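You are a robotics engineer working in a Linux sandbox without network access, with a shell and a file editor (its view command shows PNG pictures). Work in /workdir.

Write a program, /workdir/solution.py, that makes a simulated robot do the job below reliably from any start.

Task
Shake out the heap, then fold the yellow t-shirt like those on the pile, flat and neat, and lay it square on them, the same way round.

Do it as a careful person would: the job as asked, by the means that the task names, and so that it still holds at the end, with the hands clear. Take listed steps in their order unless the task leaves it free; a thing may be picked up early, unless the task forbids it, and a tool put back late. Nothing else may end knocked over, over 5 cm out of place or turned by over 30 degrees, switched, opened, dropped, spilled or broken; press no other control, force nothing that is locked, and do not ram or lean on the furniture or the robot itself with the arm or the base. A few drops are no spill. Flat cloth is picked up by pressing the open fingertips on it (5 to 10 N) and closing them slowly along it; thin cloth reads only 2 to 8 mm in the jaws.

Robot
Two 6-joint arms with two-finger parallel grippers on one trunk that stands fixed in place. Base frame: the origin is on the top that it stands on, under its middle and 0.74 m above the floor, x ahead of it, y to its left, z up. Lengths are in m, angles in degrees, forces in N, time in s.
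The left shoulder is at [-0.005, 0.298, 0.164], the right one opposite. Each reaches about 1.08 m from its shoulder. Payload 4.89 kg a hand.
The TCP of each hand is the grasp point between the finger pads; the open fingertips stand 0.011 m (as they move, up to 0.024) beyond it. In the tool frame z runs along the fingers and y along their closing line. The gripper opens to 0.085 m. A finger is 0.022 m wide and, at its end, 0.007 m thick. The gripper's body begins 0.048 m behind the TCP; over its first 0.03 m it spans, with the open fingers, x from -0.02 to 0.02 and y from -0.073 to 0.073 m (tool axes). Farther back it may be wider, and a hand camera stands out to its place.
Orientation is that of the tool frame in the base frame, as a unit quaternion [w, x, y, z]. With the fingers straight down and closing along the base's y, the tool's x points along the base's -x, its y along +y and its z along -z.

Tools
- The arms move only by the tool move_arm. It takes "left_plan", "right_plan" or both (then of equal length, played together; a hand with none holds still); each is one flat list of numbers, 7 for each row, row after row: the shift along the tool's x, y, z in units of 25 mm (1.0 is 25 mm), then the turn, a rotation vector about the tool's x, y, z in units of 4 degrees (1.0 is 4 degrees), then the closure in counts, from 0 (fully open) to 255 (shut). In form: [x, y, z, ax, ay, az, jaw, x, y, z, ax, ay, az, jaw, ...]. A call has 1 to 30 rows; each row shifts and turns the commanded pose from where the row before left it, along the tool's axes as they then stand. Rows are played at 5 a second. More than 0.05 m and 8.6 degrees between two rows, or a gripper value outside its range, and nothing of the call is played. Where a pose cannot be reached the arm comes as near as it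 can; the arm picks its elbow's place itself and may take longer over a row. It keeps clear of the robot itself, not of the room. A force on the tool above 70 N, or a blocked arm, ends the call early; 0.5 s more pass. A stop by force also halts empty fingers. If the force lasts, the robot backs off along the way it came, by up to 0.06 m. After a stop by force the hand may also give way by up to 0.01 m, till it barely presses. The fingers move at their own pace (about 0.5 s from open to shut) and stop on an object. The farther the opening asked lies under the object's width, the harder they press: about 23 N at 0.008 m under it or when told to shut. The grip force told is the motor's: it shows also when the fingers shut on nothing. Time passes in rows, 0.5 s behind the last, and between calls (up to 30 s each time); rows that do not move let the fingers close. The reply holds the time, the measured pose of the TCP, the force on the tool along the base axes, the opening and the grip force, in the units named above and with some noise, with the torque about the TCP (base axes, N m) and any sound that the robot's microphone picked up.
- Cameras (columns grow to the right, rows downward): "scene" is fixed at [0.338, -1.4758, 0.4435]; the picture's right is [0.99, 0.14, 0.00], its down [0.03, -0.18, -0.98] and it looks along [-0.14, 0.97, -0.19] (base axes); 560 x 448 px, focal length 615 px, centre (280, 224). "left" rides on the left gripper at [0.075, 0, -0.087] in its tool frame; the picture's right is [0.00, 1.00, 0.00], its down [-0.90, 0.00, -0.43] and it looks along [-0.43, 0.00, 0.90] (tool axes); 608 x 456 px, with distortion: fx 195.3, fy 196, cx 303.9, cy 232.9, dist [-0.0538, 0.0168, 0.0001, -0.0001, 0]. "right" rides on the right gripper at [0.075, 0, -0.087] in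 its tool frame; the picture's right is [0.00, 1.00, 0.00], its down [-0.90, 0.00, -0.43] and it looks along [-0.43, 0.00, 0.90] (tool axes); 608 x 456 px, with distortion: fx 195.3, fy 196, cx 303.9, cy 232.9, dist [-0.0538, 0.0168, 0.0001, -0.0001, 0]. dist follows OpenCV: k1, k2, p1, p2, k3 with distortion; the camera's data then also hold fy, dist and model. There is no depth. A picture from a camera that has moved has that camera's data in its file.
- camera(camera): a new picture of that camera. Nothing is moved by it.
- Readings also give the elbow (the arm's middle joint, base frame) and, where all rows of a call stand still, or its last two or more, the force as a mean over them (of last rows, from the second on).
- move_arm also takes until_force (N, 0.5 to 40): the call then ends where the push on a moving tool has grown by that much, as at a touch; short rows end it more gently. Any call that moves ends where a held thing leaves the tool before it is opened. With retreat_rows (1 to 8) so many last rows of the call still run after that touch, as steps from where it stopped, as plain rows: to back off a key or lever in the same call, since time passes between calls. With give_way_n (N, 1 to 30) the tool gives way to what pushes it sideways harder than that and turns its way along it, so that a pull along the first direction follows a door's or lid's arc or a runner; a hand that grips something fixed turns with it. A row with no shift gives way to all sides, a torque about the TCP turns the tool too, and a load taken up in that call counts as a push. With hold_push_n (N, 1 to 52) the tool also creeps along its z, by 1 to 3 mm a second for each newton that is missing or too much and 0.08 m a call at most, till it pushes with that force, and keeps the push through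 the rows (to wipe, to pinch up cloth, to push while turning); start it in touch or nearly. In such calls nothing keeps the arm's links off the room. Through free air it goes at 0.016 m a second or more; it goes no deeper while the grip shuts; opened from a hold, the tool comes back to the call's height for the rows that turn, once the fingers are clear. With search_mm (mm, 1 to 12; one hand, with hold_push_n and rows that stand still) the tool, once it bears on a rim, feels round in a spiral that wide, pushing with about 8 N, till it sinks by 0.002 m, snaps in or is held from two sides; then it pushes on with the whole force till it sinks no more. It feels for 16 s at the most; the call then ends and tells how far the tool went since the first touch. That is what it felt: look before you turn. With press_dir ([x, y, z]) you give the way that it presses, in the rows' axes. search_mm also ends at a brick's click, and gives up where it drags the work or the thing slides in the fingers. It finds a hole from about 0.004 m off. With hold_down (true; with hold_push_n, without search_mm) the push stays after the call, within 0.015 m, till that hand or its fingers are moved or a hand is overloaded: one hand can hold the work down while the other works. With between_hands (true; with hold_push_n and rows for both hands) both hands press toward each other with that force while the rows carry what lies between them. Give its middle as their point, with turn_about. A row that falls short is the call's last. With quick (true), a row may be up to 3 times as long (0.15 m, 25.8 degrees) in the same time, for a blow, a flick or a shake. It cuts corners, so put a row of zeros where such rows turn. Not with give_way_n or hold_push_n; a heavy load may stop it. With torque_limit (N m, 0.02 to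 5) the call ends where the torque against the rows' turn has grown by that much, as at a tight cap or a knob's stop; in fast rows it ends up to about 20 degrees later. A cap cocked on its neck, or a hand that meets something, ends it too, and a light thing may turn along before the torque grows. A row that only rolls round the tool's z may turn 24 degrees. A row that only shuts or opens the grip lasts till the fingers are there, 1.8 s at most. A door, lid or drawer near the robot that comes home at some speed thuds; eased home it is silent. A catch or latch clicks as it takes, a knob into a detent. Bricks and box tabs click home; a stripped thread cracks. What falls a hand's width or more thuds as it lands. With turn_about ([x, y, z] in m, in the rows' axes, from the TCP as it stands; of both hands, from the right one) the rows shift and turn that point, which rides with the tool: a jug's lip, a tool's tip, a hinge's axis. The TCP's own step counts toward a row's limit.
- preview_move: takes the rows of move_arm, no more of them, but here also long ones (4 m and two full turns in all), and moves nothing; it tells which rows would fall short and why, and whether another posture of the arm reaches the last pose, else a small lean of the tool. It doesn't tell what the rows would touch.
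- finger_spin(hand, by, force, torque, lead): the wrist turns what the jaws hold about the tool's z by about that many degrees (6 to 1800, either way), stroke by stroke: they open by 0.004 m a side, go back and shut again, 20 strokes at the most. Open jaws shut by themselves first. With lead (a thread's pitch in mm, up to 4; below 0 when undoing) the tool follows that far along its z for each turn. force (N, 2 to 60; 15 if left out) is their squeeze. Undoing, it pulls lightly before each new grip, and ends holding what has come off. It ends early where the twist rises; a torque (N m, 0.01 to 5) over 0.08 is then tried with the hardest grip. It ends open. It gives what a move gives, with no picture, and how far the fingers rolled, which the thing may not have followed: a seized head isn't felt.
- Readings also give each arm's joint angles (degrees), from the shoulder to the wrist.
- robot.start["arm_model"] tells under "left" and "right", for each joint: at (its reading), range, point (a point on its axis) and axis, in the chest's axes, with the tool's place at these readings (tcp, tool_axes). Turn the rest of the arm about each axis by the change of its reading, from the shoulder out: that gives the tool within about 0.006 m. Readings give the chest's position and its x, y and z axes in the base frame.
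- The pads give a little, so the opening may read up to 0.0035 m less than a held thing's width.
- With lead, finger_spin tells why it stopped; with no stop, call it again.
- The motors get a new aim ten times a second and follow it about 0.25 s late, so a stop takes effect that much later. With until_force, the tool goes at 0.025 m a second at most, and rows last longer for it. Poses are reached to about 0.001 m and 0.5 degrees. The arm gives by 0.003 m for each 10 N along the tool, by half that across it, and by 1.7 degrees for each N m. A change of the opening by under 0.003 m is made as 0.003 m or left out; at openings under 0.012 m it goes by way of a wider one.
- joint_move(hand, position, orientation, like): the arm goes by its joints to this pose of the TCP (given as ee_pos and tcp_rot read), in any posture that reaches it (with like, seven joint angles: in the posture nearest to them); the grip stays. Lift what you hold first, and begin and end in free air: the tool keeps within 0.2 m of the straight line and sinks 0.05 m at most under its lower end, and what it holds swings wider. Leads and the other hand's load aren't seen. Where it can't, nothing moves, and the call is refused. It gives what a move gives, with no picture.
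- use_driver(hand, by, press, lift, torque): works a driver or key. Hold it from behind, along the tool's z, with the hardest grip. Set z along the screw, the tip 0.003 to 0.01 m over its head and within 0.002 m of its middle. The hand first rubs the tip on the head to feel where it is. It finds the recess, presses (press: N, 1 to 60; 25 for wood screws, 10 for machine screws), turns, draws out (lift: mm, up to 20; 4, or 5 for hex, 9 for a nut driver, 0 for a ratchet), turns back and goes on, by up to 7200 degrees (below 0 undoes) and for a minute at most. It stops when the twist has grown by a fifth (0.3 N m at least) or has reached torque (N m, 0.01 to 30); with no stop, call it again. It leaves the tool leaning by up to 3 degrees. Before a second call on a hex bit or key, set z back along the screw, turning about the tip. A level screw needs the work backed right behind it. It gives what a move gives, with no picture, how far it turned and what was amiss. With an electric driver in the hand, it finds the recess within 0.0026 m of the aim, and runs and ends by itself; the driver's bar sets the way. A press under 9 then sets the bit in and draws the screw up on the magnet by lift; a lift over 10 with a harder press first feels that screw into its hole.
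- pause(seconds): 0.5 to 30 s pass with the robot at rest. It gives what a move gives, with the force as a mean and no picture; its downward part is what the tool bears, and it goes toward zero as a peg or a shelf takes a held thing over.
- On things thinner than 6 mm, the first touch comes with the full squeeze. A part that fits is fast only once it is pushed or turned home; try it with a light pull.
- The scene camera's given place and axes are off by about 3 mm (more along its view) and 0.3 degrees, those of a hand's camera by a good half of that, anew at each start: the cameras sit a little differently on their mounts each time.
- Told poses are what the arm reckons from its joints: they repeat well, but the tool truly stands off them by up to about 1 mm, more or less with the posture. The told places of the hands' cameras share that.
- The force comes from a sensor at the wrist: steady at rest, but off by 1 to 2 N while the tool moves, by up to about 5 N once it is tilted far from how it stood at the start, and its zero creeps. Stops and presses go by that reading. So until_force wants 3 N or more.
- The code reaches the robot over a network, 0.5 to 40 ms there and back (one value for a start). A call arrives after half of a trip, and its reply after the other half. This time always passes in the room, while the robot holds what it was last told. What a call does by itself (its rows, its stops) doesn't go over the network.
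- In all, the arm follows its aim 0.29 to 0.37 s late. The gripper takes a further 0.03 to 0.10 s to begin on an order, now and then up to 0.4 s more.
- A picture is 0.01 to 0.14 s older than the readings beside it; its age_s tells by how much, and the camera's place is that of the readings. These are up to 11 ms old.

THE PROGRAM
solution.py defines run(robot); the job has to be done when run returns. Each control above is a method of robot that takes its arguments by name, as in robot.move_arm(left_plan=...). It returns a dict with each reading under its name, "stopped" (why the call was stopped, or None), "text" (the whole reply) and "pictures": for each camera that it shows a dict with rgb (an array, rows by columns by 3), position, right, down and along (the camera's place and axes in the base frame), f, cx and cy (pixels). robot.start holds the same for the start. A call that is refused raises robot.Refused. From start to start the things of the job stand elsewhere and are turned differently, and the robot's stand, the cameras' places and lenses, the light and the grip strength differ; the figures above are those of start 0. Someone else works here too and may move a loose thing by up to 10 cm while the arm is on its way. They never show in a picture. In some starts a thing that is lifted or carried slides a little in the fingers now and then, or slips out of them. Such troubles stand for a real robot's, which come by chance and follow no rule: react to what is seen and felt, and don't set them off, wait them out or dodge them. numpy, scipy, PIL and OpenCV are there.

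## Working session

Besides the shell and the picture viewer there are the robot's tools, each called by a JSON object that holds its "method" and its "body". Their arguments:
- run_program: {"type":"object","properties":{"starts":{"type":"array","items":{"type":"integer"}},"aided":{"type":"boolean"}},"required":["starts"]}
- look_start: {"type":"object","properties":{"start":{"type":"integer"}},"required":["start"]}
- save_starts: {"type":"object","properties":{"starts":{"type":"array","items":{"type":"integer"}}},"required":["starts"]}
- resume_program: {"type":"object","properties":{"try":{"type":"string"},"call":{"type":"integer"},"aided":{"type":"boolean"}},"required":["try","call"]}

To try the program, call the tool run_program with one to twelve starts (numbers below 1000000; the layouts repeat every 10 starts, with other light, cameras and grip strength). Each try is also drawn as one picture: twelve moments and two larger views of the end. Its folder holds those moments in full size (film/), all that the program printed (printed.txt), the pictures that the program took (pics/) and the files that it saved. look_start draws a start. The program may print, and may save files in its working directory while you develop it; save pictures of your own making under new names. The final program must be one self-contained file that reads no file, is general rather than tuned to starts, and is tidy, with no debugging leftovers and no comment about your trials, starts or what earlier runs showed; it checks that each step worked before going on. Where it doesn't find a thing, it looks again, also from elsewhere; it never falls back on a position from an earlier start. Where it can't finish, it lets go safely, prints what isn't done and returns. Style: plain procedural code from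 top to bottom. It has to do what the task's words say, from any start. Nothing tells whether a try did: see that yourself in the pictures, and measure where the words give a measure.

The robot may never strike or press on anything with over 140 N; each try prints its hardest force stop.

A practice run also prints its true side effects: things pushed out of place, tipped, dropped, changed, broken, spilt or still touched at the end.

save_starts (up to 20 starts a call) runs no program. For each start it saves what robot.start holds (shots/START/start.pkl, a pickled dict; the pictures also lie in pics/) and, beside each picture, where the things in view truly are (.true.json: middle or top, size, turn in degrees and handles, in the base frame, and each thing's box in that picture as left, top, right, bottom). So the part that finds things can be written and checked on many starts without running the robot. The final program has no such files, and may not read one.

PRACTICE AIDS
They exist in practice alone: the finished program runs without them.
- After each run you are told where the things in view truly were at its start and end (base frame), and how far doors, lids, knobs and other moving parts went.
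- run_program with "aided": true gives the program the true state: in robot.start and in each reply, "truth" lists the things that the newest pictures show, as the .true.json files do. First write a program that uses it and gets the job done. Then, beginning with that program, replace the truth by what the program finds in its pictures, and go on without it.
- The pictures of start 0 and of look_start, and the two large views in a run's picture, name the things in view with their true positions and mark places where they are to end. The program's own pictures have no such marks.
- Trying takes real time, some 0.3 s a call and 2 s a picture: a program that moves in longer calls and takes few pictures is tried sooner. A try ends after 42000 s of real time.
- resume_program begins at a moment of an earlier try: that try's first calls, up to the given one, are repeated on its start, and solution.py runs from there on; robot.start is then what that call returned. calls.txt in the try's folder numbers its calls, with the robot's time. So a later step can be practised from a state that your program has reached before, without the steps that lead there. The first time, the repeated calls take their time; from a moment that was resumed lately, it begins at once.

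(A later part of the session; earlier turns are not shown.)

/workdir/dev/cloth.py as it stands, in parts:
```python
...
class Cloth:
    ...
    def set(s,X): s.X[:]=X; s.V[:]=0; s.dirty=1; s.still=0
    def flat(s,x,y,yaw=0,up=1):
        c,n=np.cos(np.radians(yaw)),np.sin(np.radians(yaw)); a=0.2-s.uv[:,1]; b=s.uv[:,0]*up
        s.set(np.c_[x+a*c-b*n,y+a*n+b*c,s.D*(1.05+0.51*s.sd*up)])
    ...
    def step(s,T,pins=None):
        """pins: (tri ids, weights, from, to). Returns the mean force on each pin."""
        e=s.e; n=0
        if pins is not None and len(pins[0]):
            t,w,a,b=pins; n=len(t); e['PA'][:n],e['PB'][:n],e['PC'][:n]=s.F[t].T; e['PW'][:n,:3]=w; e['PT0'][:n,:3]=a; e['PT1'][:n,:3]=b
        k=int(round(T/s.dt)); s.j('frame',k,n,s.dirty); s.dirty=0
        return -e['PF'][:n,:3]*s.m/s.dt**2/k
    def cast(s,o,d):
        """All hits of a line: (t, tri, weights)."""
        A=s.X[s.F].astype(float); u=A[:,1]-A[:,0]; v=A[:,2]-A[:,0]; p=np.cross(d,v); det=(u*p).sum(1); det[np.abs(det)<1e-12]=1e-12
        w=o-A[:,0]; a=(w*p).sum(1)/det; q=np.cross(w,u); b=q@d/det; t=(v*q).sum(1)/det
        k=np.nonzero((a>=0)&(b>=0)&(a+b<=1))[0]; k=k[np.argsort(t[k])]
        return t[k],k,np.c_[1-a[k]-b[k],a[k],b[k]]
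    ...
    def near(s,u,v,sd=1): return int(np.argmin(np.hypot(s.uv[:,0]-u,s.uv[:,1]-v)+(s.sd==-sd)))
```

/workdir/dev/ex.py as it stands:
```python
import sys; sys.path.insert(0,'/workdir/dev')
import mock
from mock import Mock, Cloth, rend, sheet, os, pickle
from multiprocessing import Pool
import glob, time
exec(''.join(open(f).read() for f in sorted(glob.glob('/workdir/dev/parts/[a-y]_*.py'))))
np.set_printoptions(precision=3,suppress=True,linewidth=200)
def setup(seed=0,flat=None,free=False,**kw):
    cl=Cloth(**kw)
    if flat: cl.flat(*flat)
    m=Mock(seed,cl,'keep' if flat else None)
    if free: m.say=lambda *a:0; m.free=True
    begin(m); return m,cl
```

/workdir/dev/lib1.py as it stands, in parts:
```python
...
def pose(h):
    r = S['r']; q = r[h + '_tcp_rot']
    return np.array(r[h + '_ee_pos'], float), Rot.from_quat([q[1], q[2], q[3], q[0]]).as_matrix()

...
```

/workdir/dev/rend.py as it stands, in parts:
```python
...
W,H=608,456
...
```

```bash
cd /workdir/dev; cat > lab.py <<'EOF'
"""cloth-only experiments: hands are pairs of pins"""
import numpy as np,cv2,time,pickle,os,sys
from cloth import Cloth
import rend
from multiprocessing import Pool
np.set_printoptions(precision=3,suppress=True,linewidth=200)
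hd=lambda a:np.array([np.cos(np.radians(a)),np.sin(np.radians(a)),0.])
UP=np.array([0,0,1.])
class Lab:
    def __init__(s,**kw):
        s.cl=Cloth(**{**dict(h=0.016,dt=0.001,B=4e-6),**kw}); s.g=[]
    def at(s,u,v): return s.cl.X[[s.cl.near(u,v,1),s.cl.near(u,v,-1)]].mean(0).astype(float)
    def grab(s,pts):
        """pts: (xy, yaw of the pads' width)"""
        s.g=[]; s.pose=[]
        for p,a in pts:
            T=[];W=[];L=[]
            for o in(-0.008,0.008):
                q=np.r_[p[:2],1]+o*hd(a); t,k,w=s.cl.cast(q,-UP)
                for i in range(len(t)): T.append(k[i]); W.append(w[i]); L.append((o,0.002*(len(t)-1-i),1-t[i]))
            if not T: raise KeyError('missed')
            s.g.append((T,W,np.array(L))); s.pose.append(np.r_[p[:2],0.001,a])
        s.pose=np.array(s.pose); s.f1=s.pose.copy(); s.f2=s.pose.copy(); s.k=0
    def targets(s):
        return np.concatenate([p[:3]+L[:,:1]*hd(p[3])+(L[:,1:2]*s.k+L[:,2:]*(1-s.k))*UP for p,(T,W,L) in zip(s.f2,s.g)])
    def move(s,goal,speed=0.2,T=None):
        goal=np.array(goal,float); T=T or max(0.2,np.linalg.norm((goal-s.pose)[:,:3],axis=1).max()/speed,np.abs((goal-s.pose)[:,3]).max()/70); n=int(np.ceil(T/0.02)); a=s.pose.copy()
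        TT=np.concatenate([g[0] for g in s.g]); WW=np.concatenate([g[1] for g in s.g])
        for i in range(1,n+1):
            p=s.targets(); s.f1+=(a+(goal-a)*i/n-s.f1)*0.18; s.f2+=(s.f1-s.f2)*0.18; s.k+=(1-s.k)*0.15; s.cl.step(0.02,(TT,WW,p,s.targets()))
        s.pose=goal
    def wait(s,T): s.move(s.pose,T=T)
    def drop(s): s.wait(0.4); s.cl.step(0.5); s.g=[]
    def score(s):
        X=s.cl.X[:,:2].astype(float); U=s.cl.uv-s.cl.uv.mean(0); Xc=X-X.mean(0); a,_,b=np.linalg.svd(U.T@Xc); e=np.linalg.norm(U@(a@b)-Xc,axis=1)
        return np.sqrt((e**2).mean()),e.max()
    def picture(s,label='',res=0.003):
        X=s.cl.X; F=s.cl.F; im=np.full((220,220,3),150,np.uint8); c=X[:,:2].mean(0); P=((X[:,:2]-c)/res+110)[:,::-1]*16
        n=np.cross(X[F[:,1]]-X[F[:,0]],X[F[:,2]]-X[F[:,0]]); n/=np.linalg.norm(n,axis=1,keepdims=True)+1e-12; n*=np.sign(n[:,2:]+1e-9)
        sh=np.clip(0.25+0.75*(n@[0.3,0.45,0.84]),0.1,1)*np.clip(0.8+8*X[F,2].mean(1),0,1.1)
        for t in np.argsort(X[F,2].mean(1)): cv2.fillConvexPoly(im,P[F[t]].astype(np.int32),(np.array([230,190,40] if s.cl.side[t]<0 else [230,130,60])*sh[t]).tolist(),shift=4)
        cv2.putText(im,label,(2,12),0,0.4,(0,0,0)); return im
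def sheet(f,ims,n):
    ims=list(ims)+[ims[0]*0]*(-len(ims)%n); cv2.imwrite(f,np.concatenate([np.concatenate(ims[i:i+n],1) for i in range(0,len(ims),n)],0)[:,:,::-1])
def fold(L,normal,off,over):
    """the flat shirt doubled along a line of its pattern"""
    cl=L.cl; uv=cl.uv; n=hd(normal)[:2]; d=uv@n-off; r=0.005; a=np.clip((d+np.pi*r/2)/r,0,np.pi); rr=r-cl.sd*0.001*over
    along=np.where(a<=0,d,np.where(a>=np.pi,-d,-np.pi*r/2+rr*np.sin(a))); z=(r-rr*np.cos(a))*over; p=uv+(along-d)[:,None]*n
    cl.set(np.c_[0.3+p[:,0],-p[:,1],z-z.min()+0.0012]); cl.step(0.5)
def start(L,kind):
    if kind=='flat': L.cl.flat(0.3,0,90,1); L.cl.step(0.1)
    if kind[0]=='T': fold(L,-90,-0.105,1 if kind[1]=='+' else -1)
    if kind[0]=='D': fold(L,53,0.2,1 if kind[1]=='+' else -1)
    if kind[0]=='E': fold(L,53+180,-0.2,1 if kind[1]=='+' else -1)
def side_lay(L,side=1,tilt=0,pre=None,turn=0,shake=0.07,drag=0.0,speed=0.2,snap=None,sleeve=(0.215,0.113),hem=(0.13,0.398),slack=0.0):
    S,H=L.at(sleeve[0]*side,sleeve[1]),L.at(hem[0]*side,hem[1]); w=np.hypot(sleeve[0]-hem[0],sleeve[1]-hem[1])-slack; base=np.degrees(np.arctan2(sleeve[0]-hem[0],hem[1]-sleeve[1]))
    ax=np.degrees(np.arctan2(*(S-H)[1::-1])); L.grab([(S,ax),(H,ax)]); mid=(S+H)/2*[1,1,0]; e=hd(ax); f=hd(ax-90+180*turn)
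    def pair(c,z,t):
        a=np.radians(base-t); d=e*np.cos(a)+UP*np.sin(a); return [np.r_[c+z*UP+w/2*d,ax],np.r_[c+z*UP-w/2*d,ax]]
    c=mid*0.5+L.cl.X.mean(0)*[0.5,0.5,0]; h=np.linalg.norm((S-H)[:2]); L.move(L.pose+[0,0,0.1,0],0.35)
    L.move(pair(c,0.49,tilt if pre is None else pre),0.35); top=L.pose.copy(); L.wait(0.2)
    for _ in range(2): L.move(top-[0,0,shake,0],T=0.2); L.move(top,T=0.2)
    L.wait(0.5)
    if pre is not None: L.move(pair(c,0.49,tilt),0.2)
    q=np.array([L.at(*p) for p in((0,0.02),(-0.24*side,0.11),(-0.157*side,0.415))])-L.pose[0,:3]; hang=np.c_[q@e,q@f,q[:,2]]
    a=np.radians(base-tilt); lead=np.array([1,-1])*w/2*np.sin(a); wide=np.array([1,-1])*w/2*np.cos(a)
    for behind,z in [(0.415,0.42),(0.33,0.33),(0.2,0.22),(0.068,0.088),(0,0.008)]:
        k=np.clip((z-0.008)/0.3,0,1); up=np.sin(np.pi/2*k)*0.999**0; fw=np.cos(np.pi/2*k)
        L.move([np.r_[c+(0.415-behind+drag*(1-z/0.42)+l*fw)*f+x*e+(z+l*up)*UP,ax] for l,x in zip(lead,wide)],speed)
    L.drop(); return hang
EOF
cat > l1.py <<'EOF'
from lab import *
def one(a):
    B,kind,turn,kw=a; L=Lab(B=B); start(L,kind); side=-1 if kind[0] in 'DE' else 1
    L.cl.X[:,0]-=1.5; L.cl.dirty=1; hang=side_lay(L,side,turn=turn,**kw); r,m=L.score(); print(a,hang.ravel(),'rms %.1f max %.0f'%(r*1000,m*1000),flush=True); return L.picture('%g %s %d %.0f'%(B,kind,turn,r*1000))
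if __name__=='__main__':
    t=time.time(); sheet('/tmp/a.png',Pool(2).map(one,[(B,k,t,{}) for B in(3e-6,8e-6,2e-5) for k,t in(('flat',0),('flat',1),('T+',0),('T+',1),('D+',0),('D-',0))],1),6); print(time.time()-t)
EOF
cat /tmp/bash_jobs.1000/c38041208574/stdout; timeout 550 python l1.py
```

```text
(3e-06, 'flat', 0, {}) [ 0.04   0.02  -0.235 -0.019  0.009 -0.464 -0.316  0.014 -0.364] rms 1.0 max 4
(3e-06, 'flat', 1, {}) [ 0.04  -0.02  -0.235 -0.019 -0.009 -0.464 -0.316 -0.014 -0.364] rms 20.6 max 88
(3e-06, 'T+', 1, {}) [-0.022  0.038 -0.238 -0.01  -0.02  -0.442 -0.312  0.009 -0.365] rms 20.3 max 128
(3e-06, 'T+', 0, {}) [-0.022 -0.038 -0.238 -0.01   0.02  -0.442 -0.312 -0.009 -0.365] rms 23.2 max 142
(3e-06, 'D+', 0, {}) [ 0.011  0.02  -0.232 -0.085 -0.026 -0.426 -0.306  0.032 -0.339] rms 34.7 max 114
(3e-06, 'D-', 0, {}) [ 0.006  0.004 -0.231 -0.105  0.056 -0.439 -0.287 -0.042 -0.338] rms 42.0 max 136
(8e-06, 'flat', 0, {}) [ 0.052  0.018 -0.233 -0.019  0.001 -0.465 -0.316  0.02  -0.364] rms 1.4 max 3
(8e-06, 'flat', 1, {}) [ 0.052 -0.018 -0.233 -0.019 -0.001 -0.465 -0.316 -0.02  -0.364] rms 19.9 max 84
(8e-06, 'T+', 0, {}) [-0.009 -0.052 -0.236 -0.008  0.022 -0.443 -0.311 -0.    -0.365] rms 2.0 max 34
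(8e-06, 'T+', 1, {}) [-0.009  0.052 -0.236 -0.008 -0.022 -0.443 -0.311  0.    -0.365] rms 10.5 max 95
(8e-06, 'D+', 0, {}) [ 0.021  0.013 -0.233 -0.071 -0.036 -0.432 -0.29   0.066 -0.336] rms 41.5 max 130
(8e-06, 'D-', 0, {}) [ 0.001 -0.008 -0.23  -0.103  0.075 -0.436 -0.252 -0.07  -0.338] rms 40.4 max 120
(2e-05, 'flat', 0, {}) [ 0.062  0.018 -0.231 -0.013  0.005 -0.466 -0.316  0.018 -0.364] rms 1.3 max 3
(2e-05, 'flat', 1, {}) [ 0.062 -0.018 -0.231 -0.013 -0.005 -0.466 -0.316 -0.018 -0.364] rms 1.7 max 4
(2e-05, 'T+', 0, {}) [ 0.061  0.024 -0.229 -0.015  0.01  -0.445 -0.316 -0.011 -0.365] rms 1.8 max 18
(2e-05, 'T+', 1, {}) [ 0.061 -0.024 -0.229 -0.015 -0.01  -0.445 -0.316  0.011 -0.365] rms 1.7 max 24
(2e-05, 'D+', 0, {}) [ 0.02   0.016 -0.232 -0.106  0.009 -0.433 -0.274  0.064 -0.344] rms 24.7 max 95
(2e-05, 'D-', 0, {}) [ 0.005 -0.011 -0.231 -0.088  0.073 -0.441 -0.276 -0.048 -0.344] rms 48.1 max 154
122.41520500183105
```

```bash
cat /tmp/bash_jobs.1000/c38041208574/stdout | tail -80; cat /tmp/bash_jobs.1000/c38041208574/stderr | tail; cd /workdir/dev; ls -la; wc -l parts/*
```

```text
{'r0': 0.087, 'b0': -0.16, 'b1': 0.019, 'r1': 0.096, 's0': 0.012, 's1': 0.14, 'r2': 0.06, 'u': 0.139, 'r3': 0.084, 'e0': 0.023, 'e1': 0.179, 'r4': -0.009, 'f': 0.064, 'r5': 0.063, 'w0': -0.0, 'w1': 0.109, 'r6': 0.038, 'k0': 0.031, 'k1': 0.0, 'r7': 0.042, 'g0': -0.029, 'g1': 0.119, 'r8': 0.02, 'cx0': 0.079, 'cz0': 0.1, 'cx1': 0.08, 'cz1': 0.101, 'r9': 0.024, 'fz0': 0.064, 'fw': 0.035, 'r10': 0.015, 'tz0': 0.06, 'tz1': -0.012, 'tw': 0.002, 'margin': 0.013}
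[[ 0.005 -0.001  0.103 -0.187  0.007  0.901  0.012]
 [-0.003  0.006 -0.001  0.001  0.001  0.018  0.057]
 [-0.03  -0.004  0.077  0.001  0.001  0.081  0.032]
 [-0.009 -0.056  0.141 -0.026  0.04   0.132 -0.013]]
other 1241 [-0.014 -0.009 -0.002  0.002  0.01   0.021  0.027]
mast 1644 [-0.024 -0.01  -0.001  0.     0.002  0.01   0.053]
own 984 [-0.013 -0.007 -0.002  0.     0.002  0.006  0.013]
ok [-0.085 -0.058 -0.02 ]

real	13m5.127s
user	11m8.038s
sys	1m20.984s
total 284
drwxr-xr-x 3 agent agent  4096 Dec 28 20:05 .
drwxr-xr-x 7 agent agent  4096 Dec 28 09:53 ..
-rw-r--r-- 1 agent agent  2467 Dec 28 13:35 arm.py
-rw-r--r-- 1 agent agent  3214 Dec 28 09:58 base.py
-rwxr-xr-x 1 agent agent   215 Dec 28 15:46 build.sh
-rw-r--r-- 1 agent agent 17384 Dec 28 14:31 cloth.py
-rw-r--r-- 1 agent agent   586 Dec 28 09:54 e1.py
-rw-r--r-- 1 agent agent   992 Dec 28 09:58 e2.py
-rw-r--r-- 1 agent agent  5936 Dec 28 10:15 e3.py
-rw-r--r-- 1 agent agent   521 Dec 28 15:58 ex.py
-rw-r--r-- 1 agent agent  1022 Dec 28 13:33 exp.py
-rw-r--r-- 1 agent agent  3158 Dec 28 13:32 f1.py
-rw-r--r-- 1 agent agent  2200 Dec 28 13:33 f2.py
-rw-r--r-- 1 agent agent  1130 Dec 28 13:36 f3.py
-rw-r--r-- 1 agent agent  1091 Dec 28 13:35 f4.py
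-rw-r--r-- 1 agent agent   514 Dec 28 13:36 f5.py
-rw-r--r-- 1 agent agent   632 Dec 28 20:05 fit.npy
-rw-r--r-- 1 agent agent  2154 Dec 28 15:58 full.py
-rw-r--r-- 1 agent agent  1062 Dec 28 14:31 g1.py
-rw-r--r-- 1 agent agent  1307 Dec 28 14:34 g2.py
-rw-r--r-- 1 agent agent  2723 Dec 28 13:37 geo.py
-rw-r--r-- 1 agent agent  2422 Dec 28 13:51 geo2.py
-rw-r--r-- 1 agent agent  2320 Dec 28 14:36 geo3.py
-rw-r--r-- 1 agent agent  1981 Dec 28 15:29 geo4.py
-rw-r--r-- 1 agent agent  9389 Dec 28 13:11 jit.py
-rw-r--r-- 1 agent agent  1383 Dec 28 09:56 kin.py
-rw-r--r-- 1 agent agent   542 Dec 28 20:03 l1.py
-rw-r--r-- 1 agent agent  4947 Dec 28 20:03 lab.py
-rw-r--r-- 1 agent agent  5992 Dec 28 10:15 lib1.py
-rw-r--r-- 1 agent agent  1662 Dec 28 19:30 lv.py
-rw-r--r-- 1 agent agent 14640 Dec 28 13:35 mock.py
-rw-r--r-- 1 agent agent  2883 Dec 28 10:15 mock0.py
-rw-r--r-- 1 agent agent   529 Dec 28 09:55 mont.py
-rw-r--r-- 1 agent agent   443 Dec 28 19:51 p1.py
-rw-r--r-- 1 agent agent  3822 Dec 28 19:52 p2.py
drwxr-xr-x 2 agent agent  4096 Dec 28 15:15 parts
-rw-r--r-- 1 agent agent   776 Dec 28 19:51 pr.py
-rw-r--r-- 1 agent agent  5952 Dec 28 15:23 rend.py
-rw-r--r-- 1 agent agent   431 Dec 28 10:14 seg.py
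-rw-r--r-- 1 agent agent   835 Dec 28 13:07 sheet1.py
-rw-r--r-- 1 agent agent   777 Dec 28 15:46 smoke.py
-rw-r--r-- 1 agent agent  1724 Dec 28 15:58 stage.py
-rw-r--r-- 1 agent agent   291 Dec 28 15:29 sub.py
-rw-r--r-- 1 agent agent  1637 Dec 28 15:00 t1.py
-rw-r--r-- 1 agent agent   685 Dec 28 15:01 t2.py
-rw-r--r-- 1 agent agent   469 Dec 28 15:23 t3.py
-rw-r--r-- 1 agent agent   793 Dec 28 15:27 t4.py
-rw-r--r-- 1 agent agent  1280 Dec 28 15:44 t5.py
-rw-r--r-- 1 agent agent   358 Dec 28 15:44 t6.py
-rw-r--r-- 1 agent agent   488 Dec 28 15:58 t7.py
-rw-r--r-- 1 agent agent   465 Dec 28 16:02 t8.py
-rw-r--r-- 1 agent agent  1034 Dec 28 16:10 t9.py
-rw-r--r-- 1 agent agent  1101 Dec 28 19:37 v2.py
-rw-r--r-- 1 agent agent   959 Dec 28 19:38 v3.py
-rw-r--r-- 1 agent agent  1953 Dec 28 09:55 vis.py
-rw-r--r-- 1 agent agent  1601 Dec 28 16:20 z_a.py
-rw-r--r-- 1 agent agent  3845 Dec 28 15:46 z_log.py
-rw-r--r-- 1 agent agent  2838 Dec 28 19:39 z_probe.py
   87 parts/a_head.py
  169 parts/b_plan.py
  157 parts/c_move.py
  183 parts/d_see.py
  359 parts/e_steps.py
   73 parts/f_run.py
 1028 total
```

```bash
cd /workdir/dev; cat parts/a_head.py parts/b_plan.py
```

```text
"""Shake out a heaped t-shirt, fold it like those on the pile and lay it on them."""
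import itertools

import cv2
import numpy as np
from scipy import interpolate, ndimage, optimize, stats
from scipy.spatial.transform import Rotation

# Hand 0 is the left one, hand 1 the right one.  A pose is [x, y, z, yaw, lean, roll, gap]:
# the point between the fingertips, the turn about the vertical, the tilt along the closing
# line, the tilt about the closing line and the opening.
HANDS = ("left", "right")
SIDE = (1.0, -1.0)
UP = np.array([0.0, 0.0, 1.0])
FINGERS_DOWN = np.diag([-1.0, 1.0, -1.0])
WALL_X = 0.70

# The table's top as a grid of cells.
CELL = 0.002
GRID = np.stack(np.meshgrid(np.arange(-0.07, 0.696, CELL), np.arange(-0.47, 0.55, CELL), indexing="ij"), -1)
PILE_TOP = 0.042

# Half of the shirt's pattern: across from its middle, and down from the top of its collar.
NECK, SHOULDER, SLEEVE = (0.052, 0.0), (0.135, 0.038), (0.243, 0.11)
CUFF, ARMPIT, HEM = (0.19, 0.187), (0.158, 0.178), (0.157, 0.415)
FOLD_LINES = [(53, 0.2), (127, 0.2), (0, 0), (180, 0), (27, 0.046), (153, 0.046), (-90, -0.11)]
PATTERN_ORIGIN = np.array([0.3, -0.17])

# Where the shirt is spread for folding (x, y, the collar's heading), and how its edges are pinched.
SPREAD_POSE = np.array([0.365, 0.11, 102.0])
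GAP, BITE, PRESS, STROKE, LAY_HEIGHT = 0.04, 0.025, 0.001, 0.025, 0.008
LONG_SPAN, FLAT, CLOSING_ROWS = 0.435, 0.008, 1
ROUNDS, PATIENCE = 14, 600
SIDE_ALLOWANCE, HALF_ALLOWANCE = 0.022, 0.0
SQUARE = 0.02
TRAIL, PACKET_GAP, PACKET_BITE, PACKET_LEAD = 0.15, 0.06, 0.01, 0.025

# The arms and the camera mast as capsules.
LINK_RADII = np.array([0.068, 0.062, 0.055, 0.06, 0.042, 0.043, 0.043, 0.043, 0.02, 0.02])
MAST = np.array([[[-0.01, -0.02, 0.1], [-0.19, -0.02, 0.9]],
                 [[0.0, 0.01, 0.0], [0.0, 0.01, 0.03]],
                 [[-0.07, 0.0, 0.115], [0.015, 0.0, 0.115]]])
MAST_RADII = np.array([0.016, 0.042, 0.035])

# How far the planner may shift each number of a pose.
FIXED = (0, 0, 0, 0, 0, 0)
ON_CLOTH = (0, 0, 0, 0, 0, 6)
SET_DOWN = (0, 0, 0, 8, 8, 12)
CARRY = (0, 0, 0, 30, 25, 25)
LOOSE = (0.02, 0.02, 0.01, 30, 25, 25)
VIEW = (0.02, 0.02, 0.02, 10, 5, 5)
FREE = (0.08, 0.08, 0.05, 40, 25, 25)

state = {}


def unit(v):
    return v / (np.linalg.norm(v, axis=-1, keepdims=True) + 1e-12)


def dot(a, b):
    return np.einsum("...i,...i", a, b)


def heading(degrees):
    return np.array([np.cos(np.radians(degrees)), np.sin(np.radians(degrees))])


def bearing(v):
    return np.degrees(np.arctan2(v[1], v[0]))


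def wrap(degrees):
    return (degrees + 180) % 360 - 180


def nearest_way(axis, rough):
    """Of the two headings along an axis, the one that is nearer to the rough one."""
    return rough + wrap(2 * (axis - rough)) / 2


class Trouble(Exception):
    """A step did not work."""


class OutOfReach(Trouble):
    """The hands cannot get to where a step needs them."""


# ---------------------------------------------------------------- planning

def finger_reach(gap):
    """How far the fingertips stand beyond the TCP at this opening."""
    return np.sqrt(0.0568 ** 2 - (gap / 2 - 0.0054) ** 2) - 0.0325


def tool_frame(poses):
    """TCP positions and rotation matrices of poses."""
    angles = poses[..., [3, 5, 4]].reshape(-1, 3)
    turn = Rotation.from_euler("ZYX", angles, degrees=True).as_matrix() @ FINGERS_DOWN
    turn = turn.reshape(poses.shape[:-1] + (3, 3))
    return poses[..., :3] - turn[..., 2] * finger_reach(poses[..., 6:]), turn


def arm_links(hand, poses):
    """The ends of an arm's links, and how far it is from the limits of its joints."""
    tcp, turn = tool_frame(poses)
    x, y, z = turn[..., 0], turn[..., 1], turn[..., 2]
    base = np.array([0.06, 0.42 * SIDE[hand], 0.164]) + 0 * tcp
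    wrist = tcp - 0.242 * z
    out = wrist - base
    radius = np.hypot(out[..., 0], out[..., 1])
    pan = np.arctan2(out[..., 1], out[..., 0]) + SIDE[hand] * np.arcsin(np.minimum(0.134 / radius, 1))
    inward = SIDE[hand] * np.stack([np.sin(pan), -np.cos(pan), 0 * pan], -1)
    crossed = SIDE[hand] * np.cross(inward, z)
    back = -unit(crossed)
    knuckle = wrist + 0.1 * back
    forearm_end = knuckle - 0.134 * inward
    span = np.linalg.norm(forearm_end - base, axis=-1, keepdims=True)
    way = (forearm_end - base) / span
    along = (0.425 ** 2 - 0.392 ** 2 + span ** 2) / (2 * span)
    rise = np.sqrt(np.maximum(0.425 ** 2 - along ** 2, 0))
    elbow = base + way * along + rise * SIDE[hand] * np.cross(inward, way)
    spread = (0.02 + 0.4 * poses[..., 6:]) * y
    links = [(base * [1, 1, 0], base), (base, base + 0.148 * inward),
             (base + 0.138 * inward, elbow + 0.138 * inward), (elbow + 0.148 * inward, elbow),
             (elbow, forearm_end), (forearm_end - 0.01 * inward, knuckle), (knuckle, wrist),
             (wrist - 0.01 * z, tcp - 0.115 * z), (tcp + 0.075 * x - 0.095 * z, tcp + 0.05 * x - 0.12 * z),
             (tcp - 0.06 * z + spread, tcp - 0.06 * z - spread)]
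    twist = np.degrees(pan) - poses[..., 3]
    spin = twist + wrap(np.degrees(np.arctan2(dot(np.cross(back, x), z), dot(back, x))) - twist)
    limits = [0.812 - span[..., 0], span[..., 0] - 0.125, radius - 0.135,
              0.3 * (np.linalg.norm(crossed, axis=-1) - 0.2), 0.003 * (175 - np.abs(spin))]
    return np.stack([np.stack(link, -2) for link in links], -3), limits


def capsule_gaps(first, first_radii, second, second_radii):
    """For each capsule of the first set, the room between it and the second set."""
    u = first[..., :, None, 1, :] - first[..., :, None, 0, :]
    v = second[..., None, :, 1, :] - second[..., None, :, 0, :]
    w = first[..., :, None, 0, :] - second[..., None, :, 0, :]
    uu, uv, vv, uw, vw = dot(u, u), dot(u, v), dot(v, v), dot(u, w), dot(v, w)
    s = np.clip((uv * vw - vv * uw) / (uu * vv - uv * uv + 1e-12), 0, 1)
    t = np.clip((uv * s + vw) / vv, 0, 1)
    s = np.clip((uv * t - uw) / uu, 0, 1)
    between = w + u * s[..., None] - v * t[..., None]
    return (np.sqrt(dot(between, between)) - second_radii).min(-1) - first_radii


def clearances(poses):
    """Room left, in metres, to everything that limits a pair of poses."""
    arms, room = [], []
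    for hand in (0, 1):
        links, limits = arm_links(hand, poses[..., hand, :])
        arms.append(links[..., 1:, :, :])
        room += limits
        room.append(capsule_gaps(links[..., 2:, :, :], LINK_RADII[2:], MAST, MAST_RADII).min(-1))
        room.append(capsule_gaps(links[..., 6:, :, :], LINK_RADII[6:], links[..., :3, :, :], LINK_RADII[:3]).min(-1))
        room.append((WALL_X + 0.01 - links[..., 0].max(-1) - LINK_RADII).min(-1))
        room.append((links[..., 2:, :, 2].min(-1) - LINK_RADII[2:]).min(-1) + 0.02)
    between = capsule_gaps(arms[0], LINK_RADII[1:], arms[1], LINK_RADII[1:]) - 0.01
    return np.concatenate([np.stack(room, -1), between], -1)


def plan(keys, freedom, wanted=0.035):
    """Shift the key poses within their freedom till the path between them is clear.

    Returns the new keys, the least clearance and the cost.
    """
    keys, freedom = np.array(keys, float), np.array(freedom, float)
    size = np.abs(np.diff(keys, axis=0))[..., :6] / [0.06, 0.06, 0.06, 20, 12, 12]
    places = np.concatenate([[0]] + [i + np.linspace(0, 1, int(s.max()) + 2)[1:] for i, s in enumerate(size)])
    blend = np.maximum(1 - np.abs(places[:, None] - np.arange(len(keys))), 0)
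    nudge = np.tile([0.001, 0.001, 0.001, 0.3, 0.3, 0.3], 2)
    probes = np.pad(np.vstack([np.zeros(12), np.diag(nudge)]).reshape(13, 1, 2, 6), [(0, 0)] * 3 + [(0, 1)])
    index = np.arange(len(keys))
    smooth = np.linalg.cholesky(0.8 ** np.abs(index[:, None] - index))
    basis = np.einsum("kc,kj->kjc", freedom.reshape(-1, 12), smooth)
    weights = np.zeros((len(keys), 12))
    best = None
    for _ in range(14):
        shifted = keys.copy()
        shifted[..., :6] += np.einsum("kjc,jc->kc", basis, weights).reshape(-1, 2, 6)
        room = clearances(np.einsum("sk,khc->shc", blend, shifted) + probes)
        lack = np.maximum(wanted - room[0], 0) / 0.003
        cost = (lack ** 2).sum() + (weights ** 2).sum()
        if best is None or cost < best[2]:
            best = shifted, room[0].min(), cost
        if not lack.any():
            break
        sample, item = np.nonzero(lack)
        slope = (room[1:, sample, item] - room[0, sample, item]).T / nudge / 0.003
        jacobian = np.einsum("mc,mk,kjc->mjc", slope, blend[sample], basis, optimize=True).reshape(len(sample), -1)
        normal = jacobian.T @ jacobian + 4 * np.eye(weights.size)
        step = np.linalg.solve(normal, jacobian.T @ lack[sample, item] - weights.ravel())
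        weights += step.reshape(-1, 12) * 0.8 / max(0.8, np.abs(step).max())
    return best


def pose_at(point, z, yaw, lean=0.0, roll=0.0, gap=0.0):
    return np.array([point[0], point[1], z, yaw, lean, roll, gap])


def parked(hand, visited=None):
    """A pose out of the way, and farther off if the other hand visits places near this arm's foot."""
    if visited is not None and np.linalg.norm(visited[:, :2] - [0.06, 0.42 * SIDE[hand]], axis=1).min() < 0.4:
        return pose_at((0.17, 0.84 * SIDE[hand]), 0.35, 30 * SIDE[hand], gap=0.04)
    return pose_at((0.42, 0.54 * SIDE[hand]), 0.28, -25 * SIDE[hand], gap=0.04)


def variants(hand, stroke):
    """The same stroke of the fingertips with the hand either way round, within the wrist's turn."""
    found = []
    for sign in (1, -1):
        poses = np.array(stroke)
        poses[:, 3] += 90 * (1 - sign)
        poses[:, 4:6] *= sign
        if state["holding"][hand]:
            poses[:, 3] += 360 * round((state["poses"][hand, 3] - poses[0, 3]) / 360)
            if abs(poses[0, 3] - state["poses"][hand, 3]) <= 90:
                poses[0] = state["poses"][hand]
                return [poses]
        else:
            middle = (poses[:, 3].max() + poses[:, 3].min()) / 2 + 45 * SIDE[hand]
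            poses[:, 3] += wrap(middle) - middle
            found.append(poses)
    return found


def choose(options, freedom, either_way=True):
    """Plan the options, each a {hand: stroke}, till one is good; return it with its key poses.

    A hand without a stroke keeps out of the way, or stays where it is if it holds the shirt.
    """
    best = None
    for option in options:
        strokes, allowed = [], []
        for hand in (0, 1):
            if hand in option:
                strokes.append(variants(hand, option[hand]) if either_way else [option[hand]])
                allowed.append([FIXED if state["holding"][hand] else freedom[0]] + freedom[1:])
            elif state["holding"][hand]:
                strokes.append([[state["poses"][hand]] * len(freedom)])
                allowed.append([FIXED] * len(freedom))
            else:
                strokes.append([[parked(hand, np.array(option[1 - hand]))] * len(freedom)])
                allowed.append([FREE] * len(freedom))
        for left, right in itertools.product(*strokes):
            keys, room, cost = plan(np.stack([left, right], 1), np.stack(allowed, 1))
            if best is None or cost < best[0]:
                best = cost, room, option, keys
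        if best[0] < 8:
            break
    if best is None or best[1] < 0.014:
        raise OutOfReach("the hands cannot get there")
    return best[2], best[3]
```

```bash
cd /workdir/dev; cat parts/c_move.py; cat p2.py pr.py
```

```text
# ---------------------------------------------------------------- moving

def take_readings(reply):
    state["reply"] = reply
    for hand, name in enumerate(HANDS):
        w, x, y, z = reply[name + "_tcp_rot"]
        turn = Rotation.from_quat([x, y, z, w]).as_matrix()
        yaw, roll, lean = Rotation.from_matrix(turn @ FINGERS_DOWN).as_euler("ZYX", degrees=True)
        pose = state["poses"][hand]
        pose[:3] = np.array(reply[name + "_ee_pos"]) + turn[:, 2] * finger_reach(pose[6])
        joints = reply[name + "_joint angles"]
        twist = SIDE[hand] * (joints[6] - joints[0])
        pose[3:6] = twist + wrap(yaw - twist), lean, roll


def play(rows, hands, **options):
    """One call of move_arm through these poses."""
    limit = 3 if options.get("quick") else 1
    plans = {}
    for hand in hands:
        place, turn = tool_frame(state["poses"][hand])
        numbers = []
        for goal, goal_turn, gap in zip(*tool_frame(rows[:, hand]), rows[:, hand, 6]):
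            shift = turn.T @ (goal - place)
            spin = Rotation.from_matrix(turn.T @ goal_turn).as_rotvec(degrees=True)
            shift *= min(1, 0.0498 * limit / (np.linalg.norm(shift) + 1e-9))
            spin *= min(1, 8.55 * limit / (np.linalg.norm(spin) + 1e-9))
            numbers += [*(shift / 0.025).tolist(), *(spin / 4).tolist(), int(round(255 * (1 - gap / 0.085)))]
            place, turn = place + turn @ shift, turn @ Rotation.from_rotvec(spin, degrees=True).as_matrix()
        plans[HANDS[hand] + "_plan"] = numbers
        state["poses"][hand, 6] = rows[-1, hand, 6]
    take_readings(state["robot"].move_arm(**plans, **options))
    return state["reply"]["stopped"]


def follow(keys, step=0.047, hands=(0, 1), **options):
    """Move through the key poses, at most one step (m) a row.  Tells whether a touch ended it."""
    hands, rows, last = list(hands), [], state["poses"]
    for key, length in zip(keys, np.broadcast_to(step, len(keys))):
        places, turns = tool_frame(last + (key - last) * np.linspace(0, 1, 9)[:, None, None])
        way = np.linalg.norm(np.diff(places, axis=0), axis=-1)[:, hands].max()
        cosine = ((turns[1:] * turns[:-1]).sum((-1, -2))[:, hands].min() - 1) / 2
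        count = max(1, int(np.ceil(8 * max(way / length, np.degrees(np.arccos(min(cosine, 1))) / (16 if options.get("quick") else 8.3)))))
        for i in range(1, count + 1):
            rows.append(last + (key - last) * i / count)
            rows[-1][:, 6] = key[:, 6]
        last = key
    for part in np.array_split(np.array(rows), (len(rows) + 29) // 30):
        stopped = play(part, hands, **options)
        for hand in (0, 1):
            if state["holding"][hand] and part[-1, hand, 6] == 0 and not has_cloth(hand):
                raise Trouble("the shirt slipped out of the %s hand" % HANDS[hand])
        if stopped and "until_force" in options:
            return True
        if stopped:
            raise Trouble(stopped)
    if np.abs(state["poses"] - keys[-1])[hands, :3].max() > 0.04:
        raise Trouble("a hand did not get to its place")
    return False


def has_cloth(hand):
    return state["reply"][HANDS[hand] + "_opening"] > 0.0008


def travel(goal):
    """Go to a pair of poses through free air, round the other arm if need be."""
    start = state["poses"].copy()
    freedom = [[FIXED] * 2] + [[CARRY if held else FREE for held in state["holding"]]] * 2 + [[FIXED] * 2]
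    best = None
    for detour in ((), (0,), (1,), (0, 1)):
        keys = start + (goal - start) * np.array([0, 0.3, 0.7, 1])[:, None, None]
        keys[1:, :, 6] = goal[:, 6]
        for hand in (0, 1):
            if not state["holding"][hand]:
                keys[1:3, hand, 2] = np.maximum(keys[1:3, hand, 2], 0.14)
                if hand in detour:
                    keys[1:3, hand, :3] = (keys[1:3, hand, :3] + parked(hand)[:3]) / 2
        result = plan(keys, freedom)
        if best is None or result[1] > best[1]:
            best = result
        if best[1] > 0.02:
            break
    if best[1] < min(0.003, clearances(start).min() - 0.003):
        raise Trouble("there is no clear way for the arms")
    follow(best[0][1:], step=0.07, quick=True)


def pinch(key, hands, thick=False):
    """Press the open fingertips on the cloth at this pose and shut them along it, wider if they take none."""
    key, empty = key.copy(), list(hands)
    key[hands, 2] += 0.011 * np.abs(np.sin(np.radians(key[hands, 5]))) - PRESS
    for _ in range(3):
        above, shut = key.copy(), key.copy()
        above[empty, 2] += 0.035 if thick else 0.012
        shut[empty, 6] = 0
        if thick:
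            follow([above], hands=empty)
            follow([key - [0, 0, 0.004, 0, 0, 0, 0]], hands=empty, until_force=5)
            shut[empty, :6] = state["poses"][empty, :6]
            shut[empty, 2] -= finger_reach(0.0) - finger_reach(key[empty, 6])
            play(np.array([state["poses"], shut, shut]), empty, hold_push_n=7)
        else:
            follow([above, key], step=(0.047, 0.007), hands=empty)
            state["poses"][empty] = key[empty]  # Rows go on from the pose asked for, not from where the table stopped it.
            play(np.linspace(key, shut, CLOSING_ROWS + 1)[1:], empty)
            state["poses"][empty] = shut[empty]
        for hand in empty:
            state["holding"][hand] = has_cloth(hand)
        empty = [hand for hand in empty if not has_cloth(hand)]
        if not empty:
            return
        follow([state["poses"] + [0, 0, 0.015, 0, 0, 0, 0]], hands=empty)
        key[empty, 2] -= 0.001
        key[empty, 6] = np.minimum(key[empty, 6] + 0.02, 0.08)
    raise Trouble("the fingers took no cloth")


def let_go(hands, onward=None):
    """Open a little and draw the fingers away, first a short way onward to stroke the edge flat."""
    opened = state["poses"].copy()
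    opened[hands, 6] = [0.016 + state["reply"][HANDS[hand] + "_opening"] for hand in hands]
    back = -tool_frame(opened)[1][hands, :, 2]
    away = opened.copy()
    away[hands, :3] += 0.03 * back if onward is None else np.append(STROKE * heading(onward), 0.002)
    clear = away.copy()
    clear[hands, :3] += 0.01 * back + 0.05 * UP
    for hand in hands:
        state["holding"][hand] = False
    freedom = [[allowed if hand in hands else FIXED for hand in (0, 1)] for allowed in (FIXED, SET_DOWN, CARRY)]
    follow(plan([opened, away, clear], freedom, 0.025)[0], step=(0.02, 0.015, 0.04), hands=hands)


def lift_and_shake(keys, hands):
    low = keys[-1].copy()
    low[hands, 2] -= 0.07
    follow([*keys, keys[-1], low, keys[-1], low, keys[-1]], step=0.08, quick=True)


def spacing(poses):
    return np.linalg.norm(poses[..., 0, :3] - poses[..., 1, :3], axis=-1)


def spaced(keys, width):
    """These key poses with the fingertips of the two hands this far apart."""
    keys = np.array(keys)
    middle = keys[:, :, :3].mean(1, keepdims=True)
    keys[:, :, :3] = middle + unit(keys[:, :, :3] - middle) * width / 2
    return keys


def begin(robot):
    state.update(robot=robot, side_lays=0, holding=[False, False], poses=np.zeros((2, 7)))
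    state["poses"][:, 6] = [min(robot.start[name + "_opening"], 0.085) for name in HANDS]
    take_readings(robot.start)
from ex import *
from pr import *
import sys
B,OK=data(); rng=np.random.default_rng(0)
B=[b for b in B if 'meet' in b[2]]
def edge(b):
    s,h,w,p,q,d,st=b; return q+(p-q)*np.clip(1-d/max(st,1e-4),-0.5,0.7)
PB=np.array([edge(b) for b in B]); other=np.array(['other' in b[2] for b in B]); who=np.array([b[1]=='right' for b in B])
PO=np.array([p for s,p in OK]); c=clearances(PO).min(-1); PO=PO[c<0.045]; PO=PO[rng.permutation(len(PO))[:4000]]
def frames(hand,poses):
    tcp, turn = tool_frame(poses); x, y, z = turn[..., 0], turn[..., 1], turn[..., 2]
    base = np.array([0.06, 0.42 * SIDE[hand], 0.164]) + 0 * tcp; wrist = tcp - 0.242 * z; out = wrist - base
    radius = np.hypot(out[..., 0], out[..., 1]); pan = np.arctan2(out[..., 1], out[..., 0]) + SIDE[hand] * np.arcsin(np.minimum(0.134 / radius, 1))
    inward = SIDE[hand] * np.stack([np.sin(pan), -np.cos(pan), 0 * pan], -1); back = -unit(SIDE[hand] * np.cross(inward, z)); knuckle = wrist + 0.1 * back
    fe = knuckle - 0.134 * inward; span = np.linalg.norm(fe - base, axis=-1, keepdims=True); way = (fe - base) / span
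    along = (0.425 ** 2 - 0.392 ** 2 + span ** 2) / (2 * span); elbow = base + way * along + np.sqrt(np.maximum(0.425 ** 2 - along ** 2, 0)) * SIDE[hand] * np.cross(inward, way)
    return dict(tcp=tcp,x=x,y=y,z=z,base=base,wrist=wrist,i=inward,b=back,kn=knuckle,fe=fe,el=elbow,gap=poses[...,6:],span=span[...,0])
P0=dict(r0=.075,b0=-.16,b1=.02,r1=.075,s0=.038,s1=.158,r2=.065,u=.138,r3=.07,e0=.027,e1=.147,r4=.053,f=.007,r5=.055,w0=-.013,w1=.127,r6=.055,k0=.02,k1=0,r7=.055,g0=-.02,g1=.115,
        r8=.035,cx0=.075,cz0=.095,cx1=.05,cz1=.12,r9=.035,fz0=.06,fw=.02,r10=.025,tz0=.06,tz1=-.01,tw=.005,margin=.0)
M0=np.array([[-0.01,-0.02,0.1,-0.19,-0.02,0.9,0.016],[0,0.01,0,0,0.01,0.03,0.042],[-0.07,0,0.115,0.015,0,0.115,0.035],[-0.01,-0.06,0.115,-0.01,0.06,0.115,0.02]])
names=list(P0); x0=np.r_[list(P0.values()),M0.ravel()]
def links(F,p):
    sp=(p['fw']+0.4*F['gap'])*F['y']; i=F['i']; t=F['tcp']; z=F['z']; tp=(p['tw']+0.5*F['gap'])*F['y']
    L=[(F['base']+p['b0']*UP,F['base']+p['b1']*UP),(F['base']+p['s0']*i,F['base']+p['s1']*i),(F['base']+p['u']*i,F['el']+p['u']*i),(F['el']+p['e1']*i,F['el']+p['e0']*i),
       (F['el']+p['f']*i,F['fe']+p['f']*i),(F['fe']+p['w0']*i,F['fe']+p['w1']*i),(F['kn']+p['k0']*F['b'],F['wrist']+p['k1']*F['b']),(F['wrist']+p['g0']*z,t-p['g1']*z),
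       (t+p['cx0']*F['x']-p['cz0']*z,t+p['cx1']*F['x']-p['cz1']*z),(t-p['fz0']*z+sp,t-p['fz0']*z-sp),(t-p['tz1']*z+tp,t-p['tz1']*z-tp)]
    return np.stack([np.stack(l,-2) for l in L],-3)
def rooms(x,FF):
    p=dict(zip(names,x)); M=x[len(names):].reshape(-1,7); R=np.array([p['r%d'%k] for k in range(11)]); A=[links(F,p) for F in FF]
    mast=[capsule_gaps(a[...,2:,:,:],R[2:],M[:,:6].reshape(-1,2,3),M[:,6]).min(-1) for a in A]
    own=[np.minimum(capsule_gaps(a[...,5:,:,:],R[5:],a[...,:3,:,:],R[:3]).min(-1)+p['margin'],F['span']-0.10) for a,F in zip(A,FF)]
    btw=capsule_gaps(A[0],R,A[1],R).min(-1)+p['margin']
    return mast,own,btw
FB=[frames(h,PB[:,h]) for h in(0,1)]; FO=[frames(h,PO[:,h]) for h in(0,1)]
def parts(x):
    m,o,b=rooms(x,FB); mm=np.where(who,m[1],m[0]); oo=np.where(who,o[1],o[0]); e=np.where(other,b,np.minimum(mm,oo))
    m,o,b=rooms(x,FO); return e,np.min([*m,*o,b],0),np.where(other,0,np.where(mm<oo,1,2))
def res(x):
    e,k,_=parts(x); return np.r_[e,np.minimum(k,0),(x-x0)*0.15]
if __name__=='__main__':
    r=optimize.least_squares(res,x0,loss='soft_l1',f_scale=0.003,diff_step=None,x_scale=0.01,max_nfev=25,verbose=0); x=r.x; np.save('fit.npy',x)
    print({n:round(float(v),3) for n,v in zip(names,x)}); print(x[len(names):].reshape(-1,7))
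    e,k,g=parts(x)
    for j,n in enumerate(('other','mast','own')): print(n,(g==j).sum(),np.percentile(e[g==j],[1,5,25,50,75,95,99]))
    print('ok',np.percentile(k,[0.1,1,5]))
import pickle,re,numpy as np
np.set_printoptions(precision=3,suppress=True,linewidth=200)
def data():
    B=[];OK=[]
    for s in range(36,42):
        for path,text in pickle.load(open('/workdir/runs/008_start%d/probe.pkl'%s,'rb')):
            m=[(int(a),h,w,float(d),float(g)) for h,a,w,d,g in re.findall(r'(left|right) hand would fall short: [^(]*\(row (\d+): ([^;]*); short by ([\d.]+) m and ([\d.]+)',text)]
            if not m:
                if 'in reach' in text: OK+=[(s,p) for p in path[5::4]]
                continue
            r,h,w,d,g=min(m)
            if r>7:
                OK+=[(s,p) for p in path[5:max(r-3,5):4]]
                st=np.linalg.norm((path[r-1]-path[r-2])[int(h=='right'),:3]); B.append((s,h,w,path[r-1],path[r-2],d,st))
    return B,OK
```

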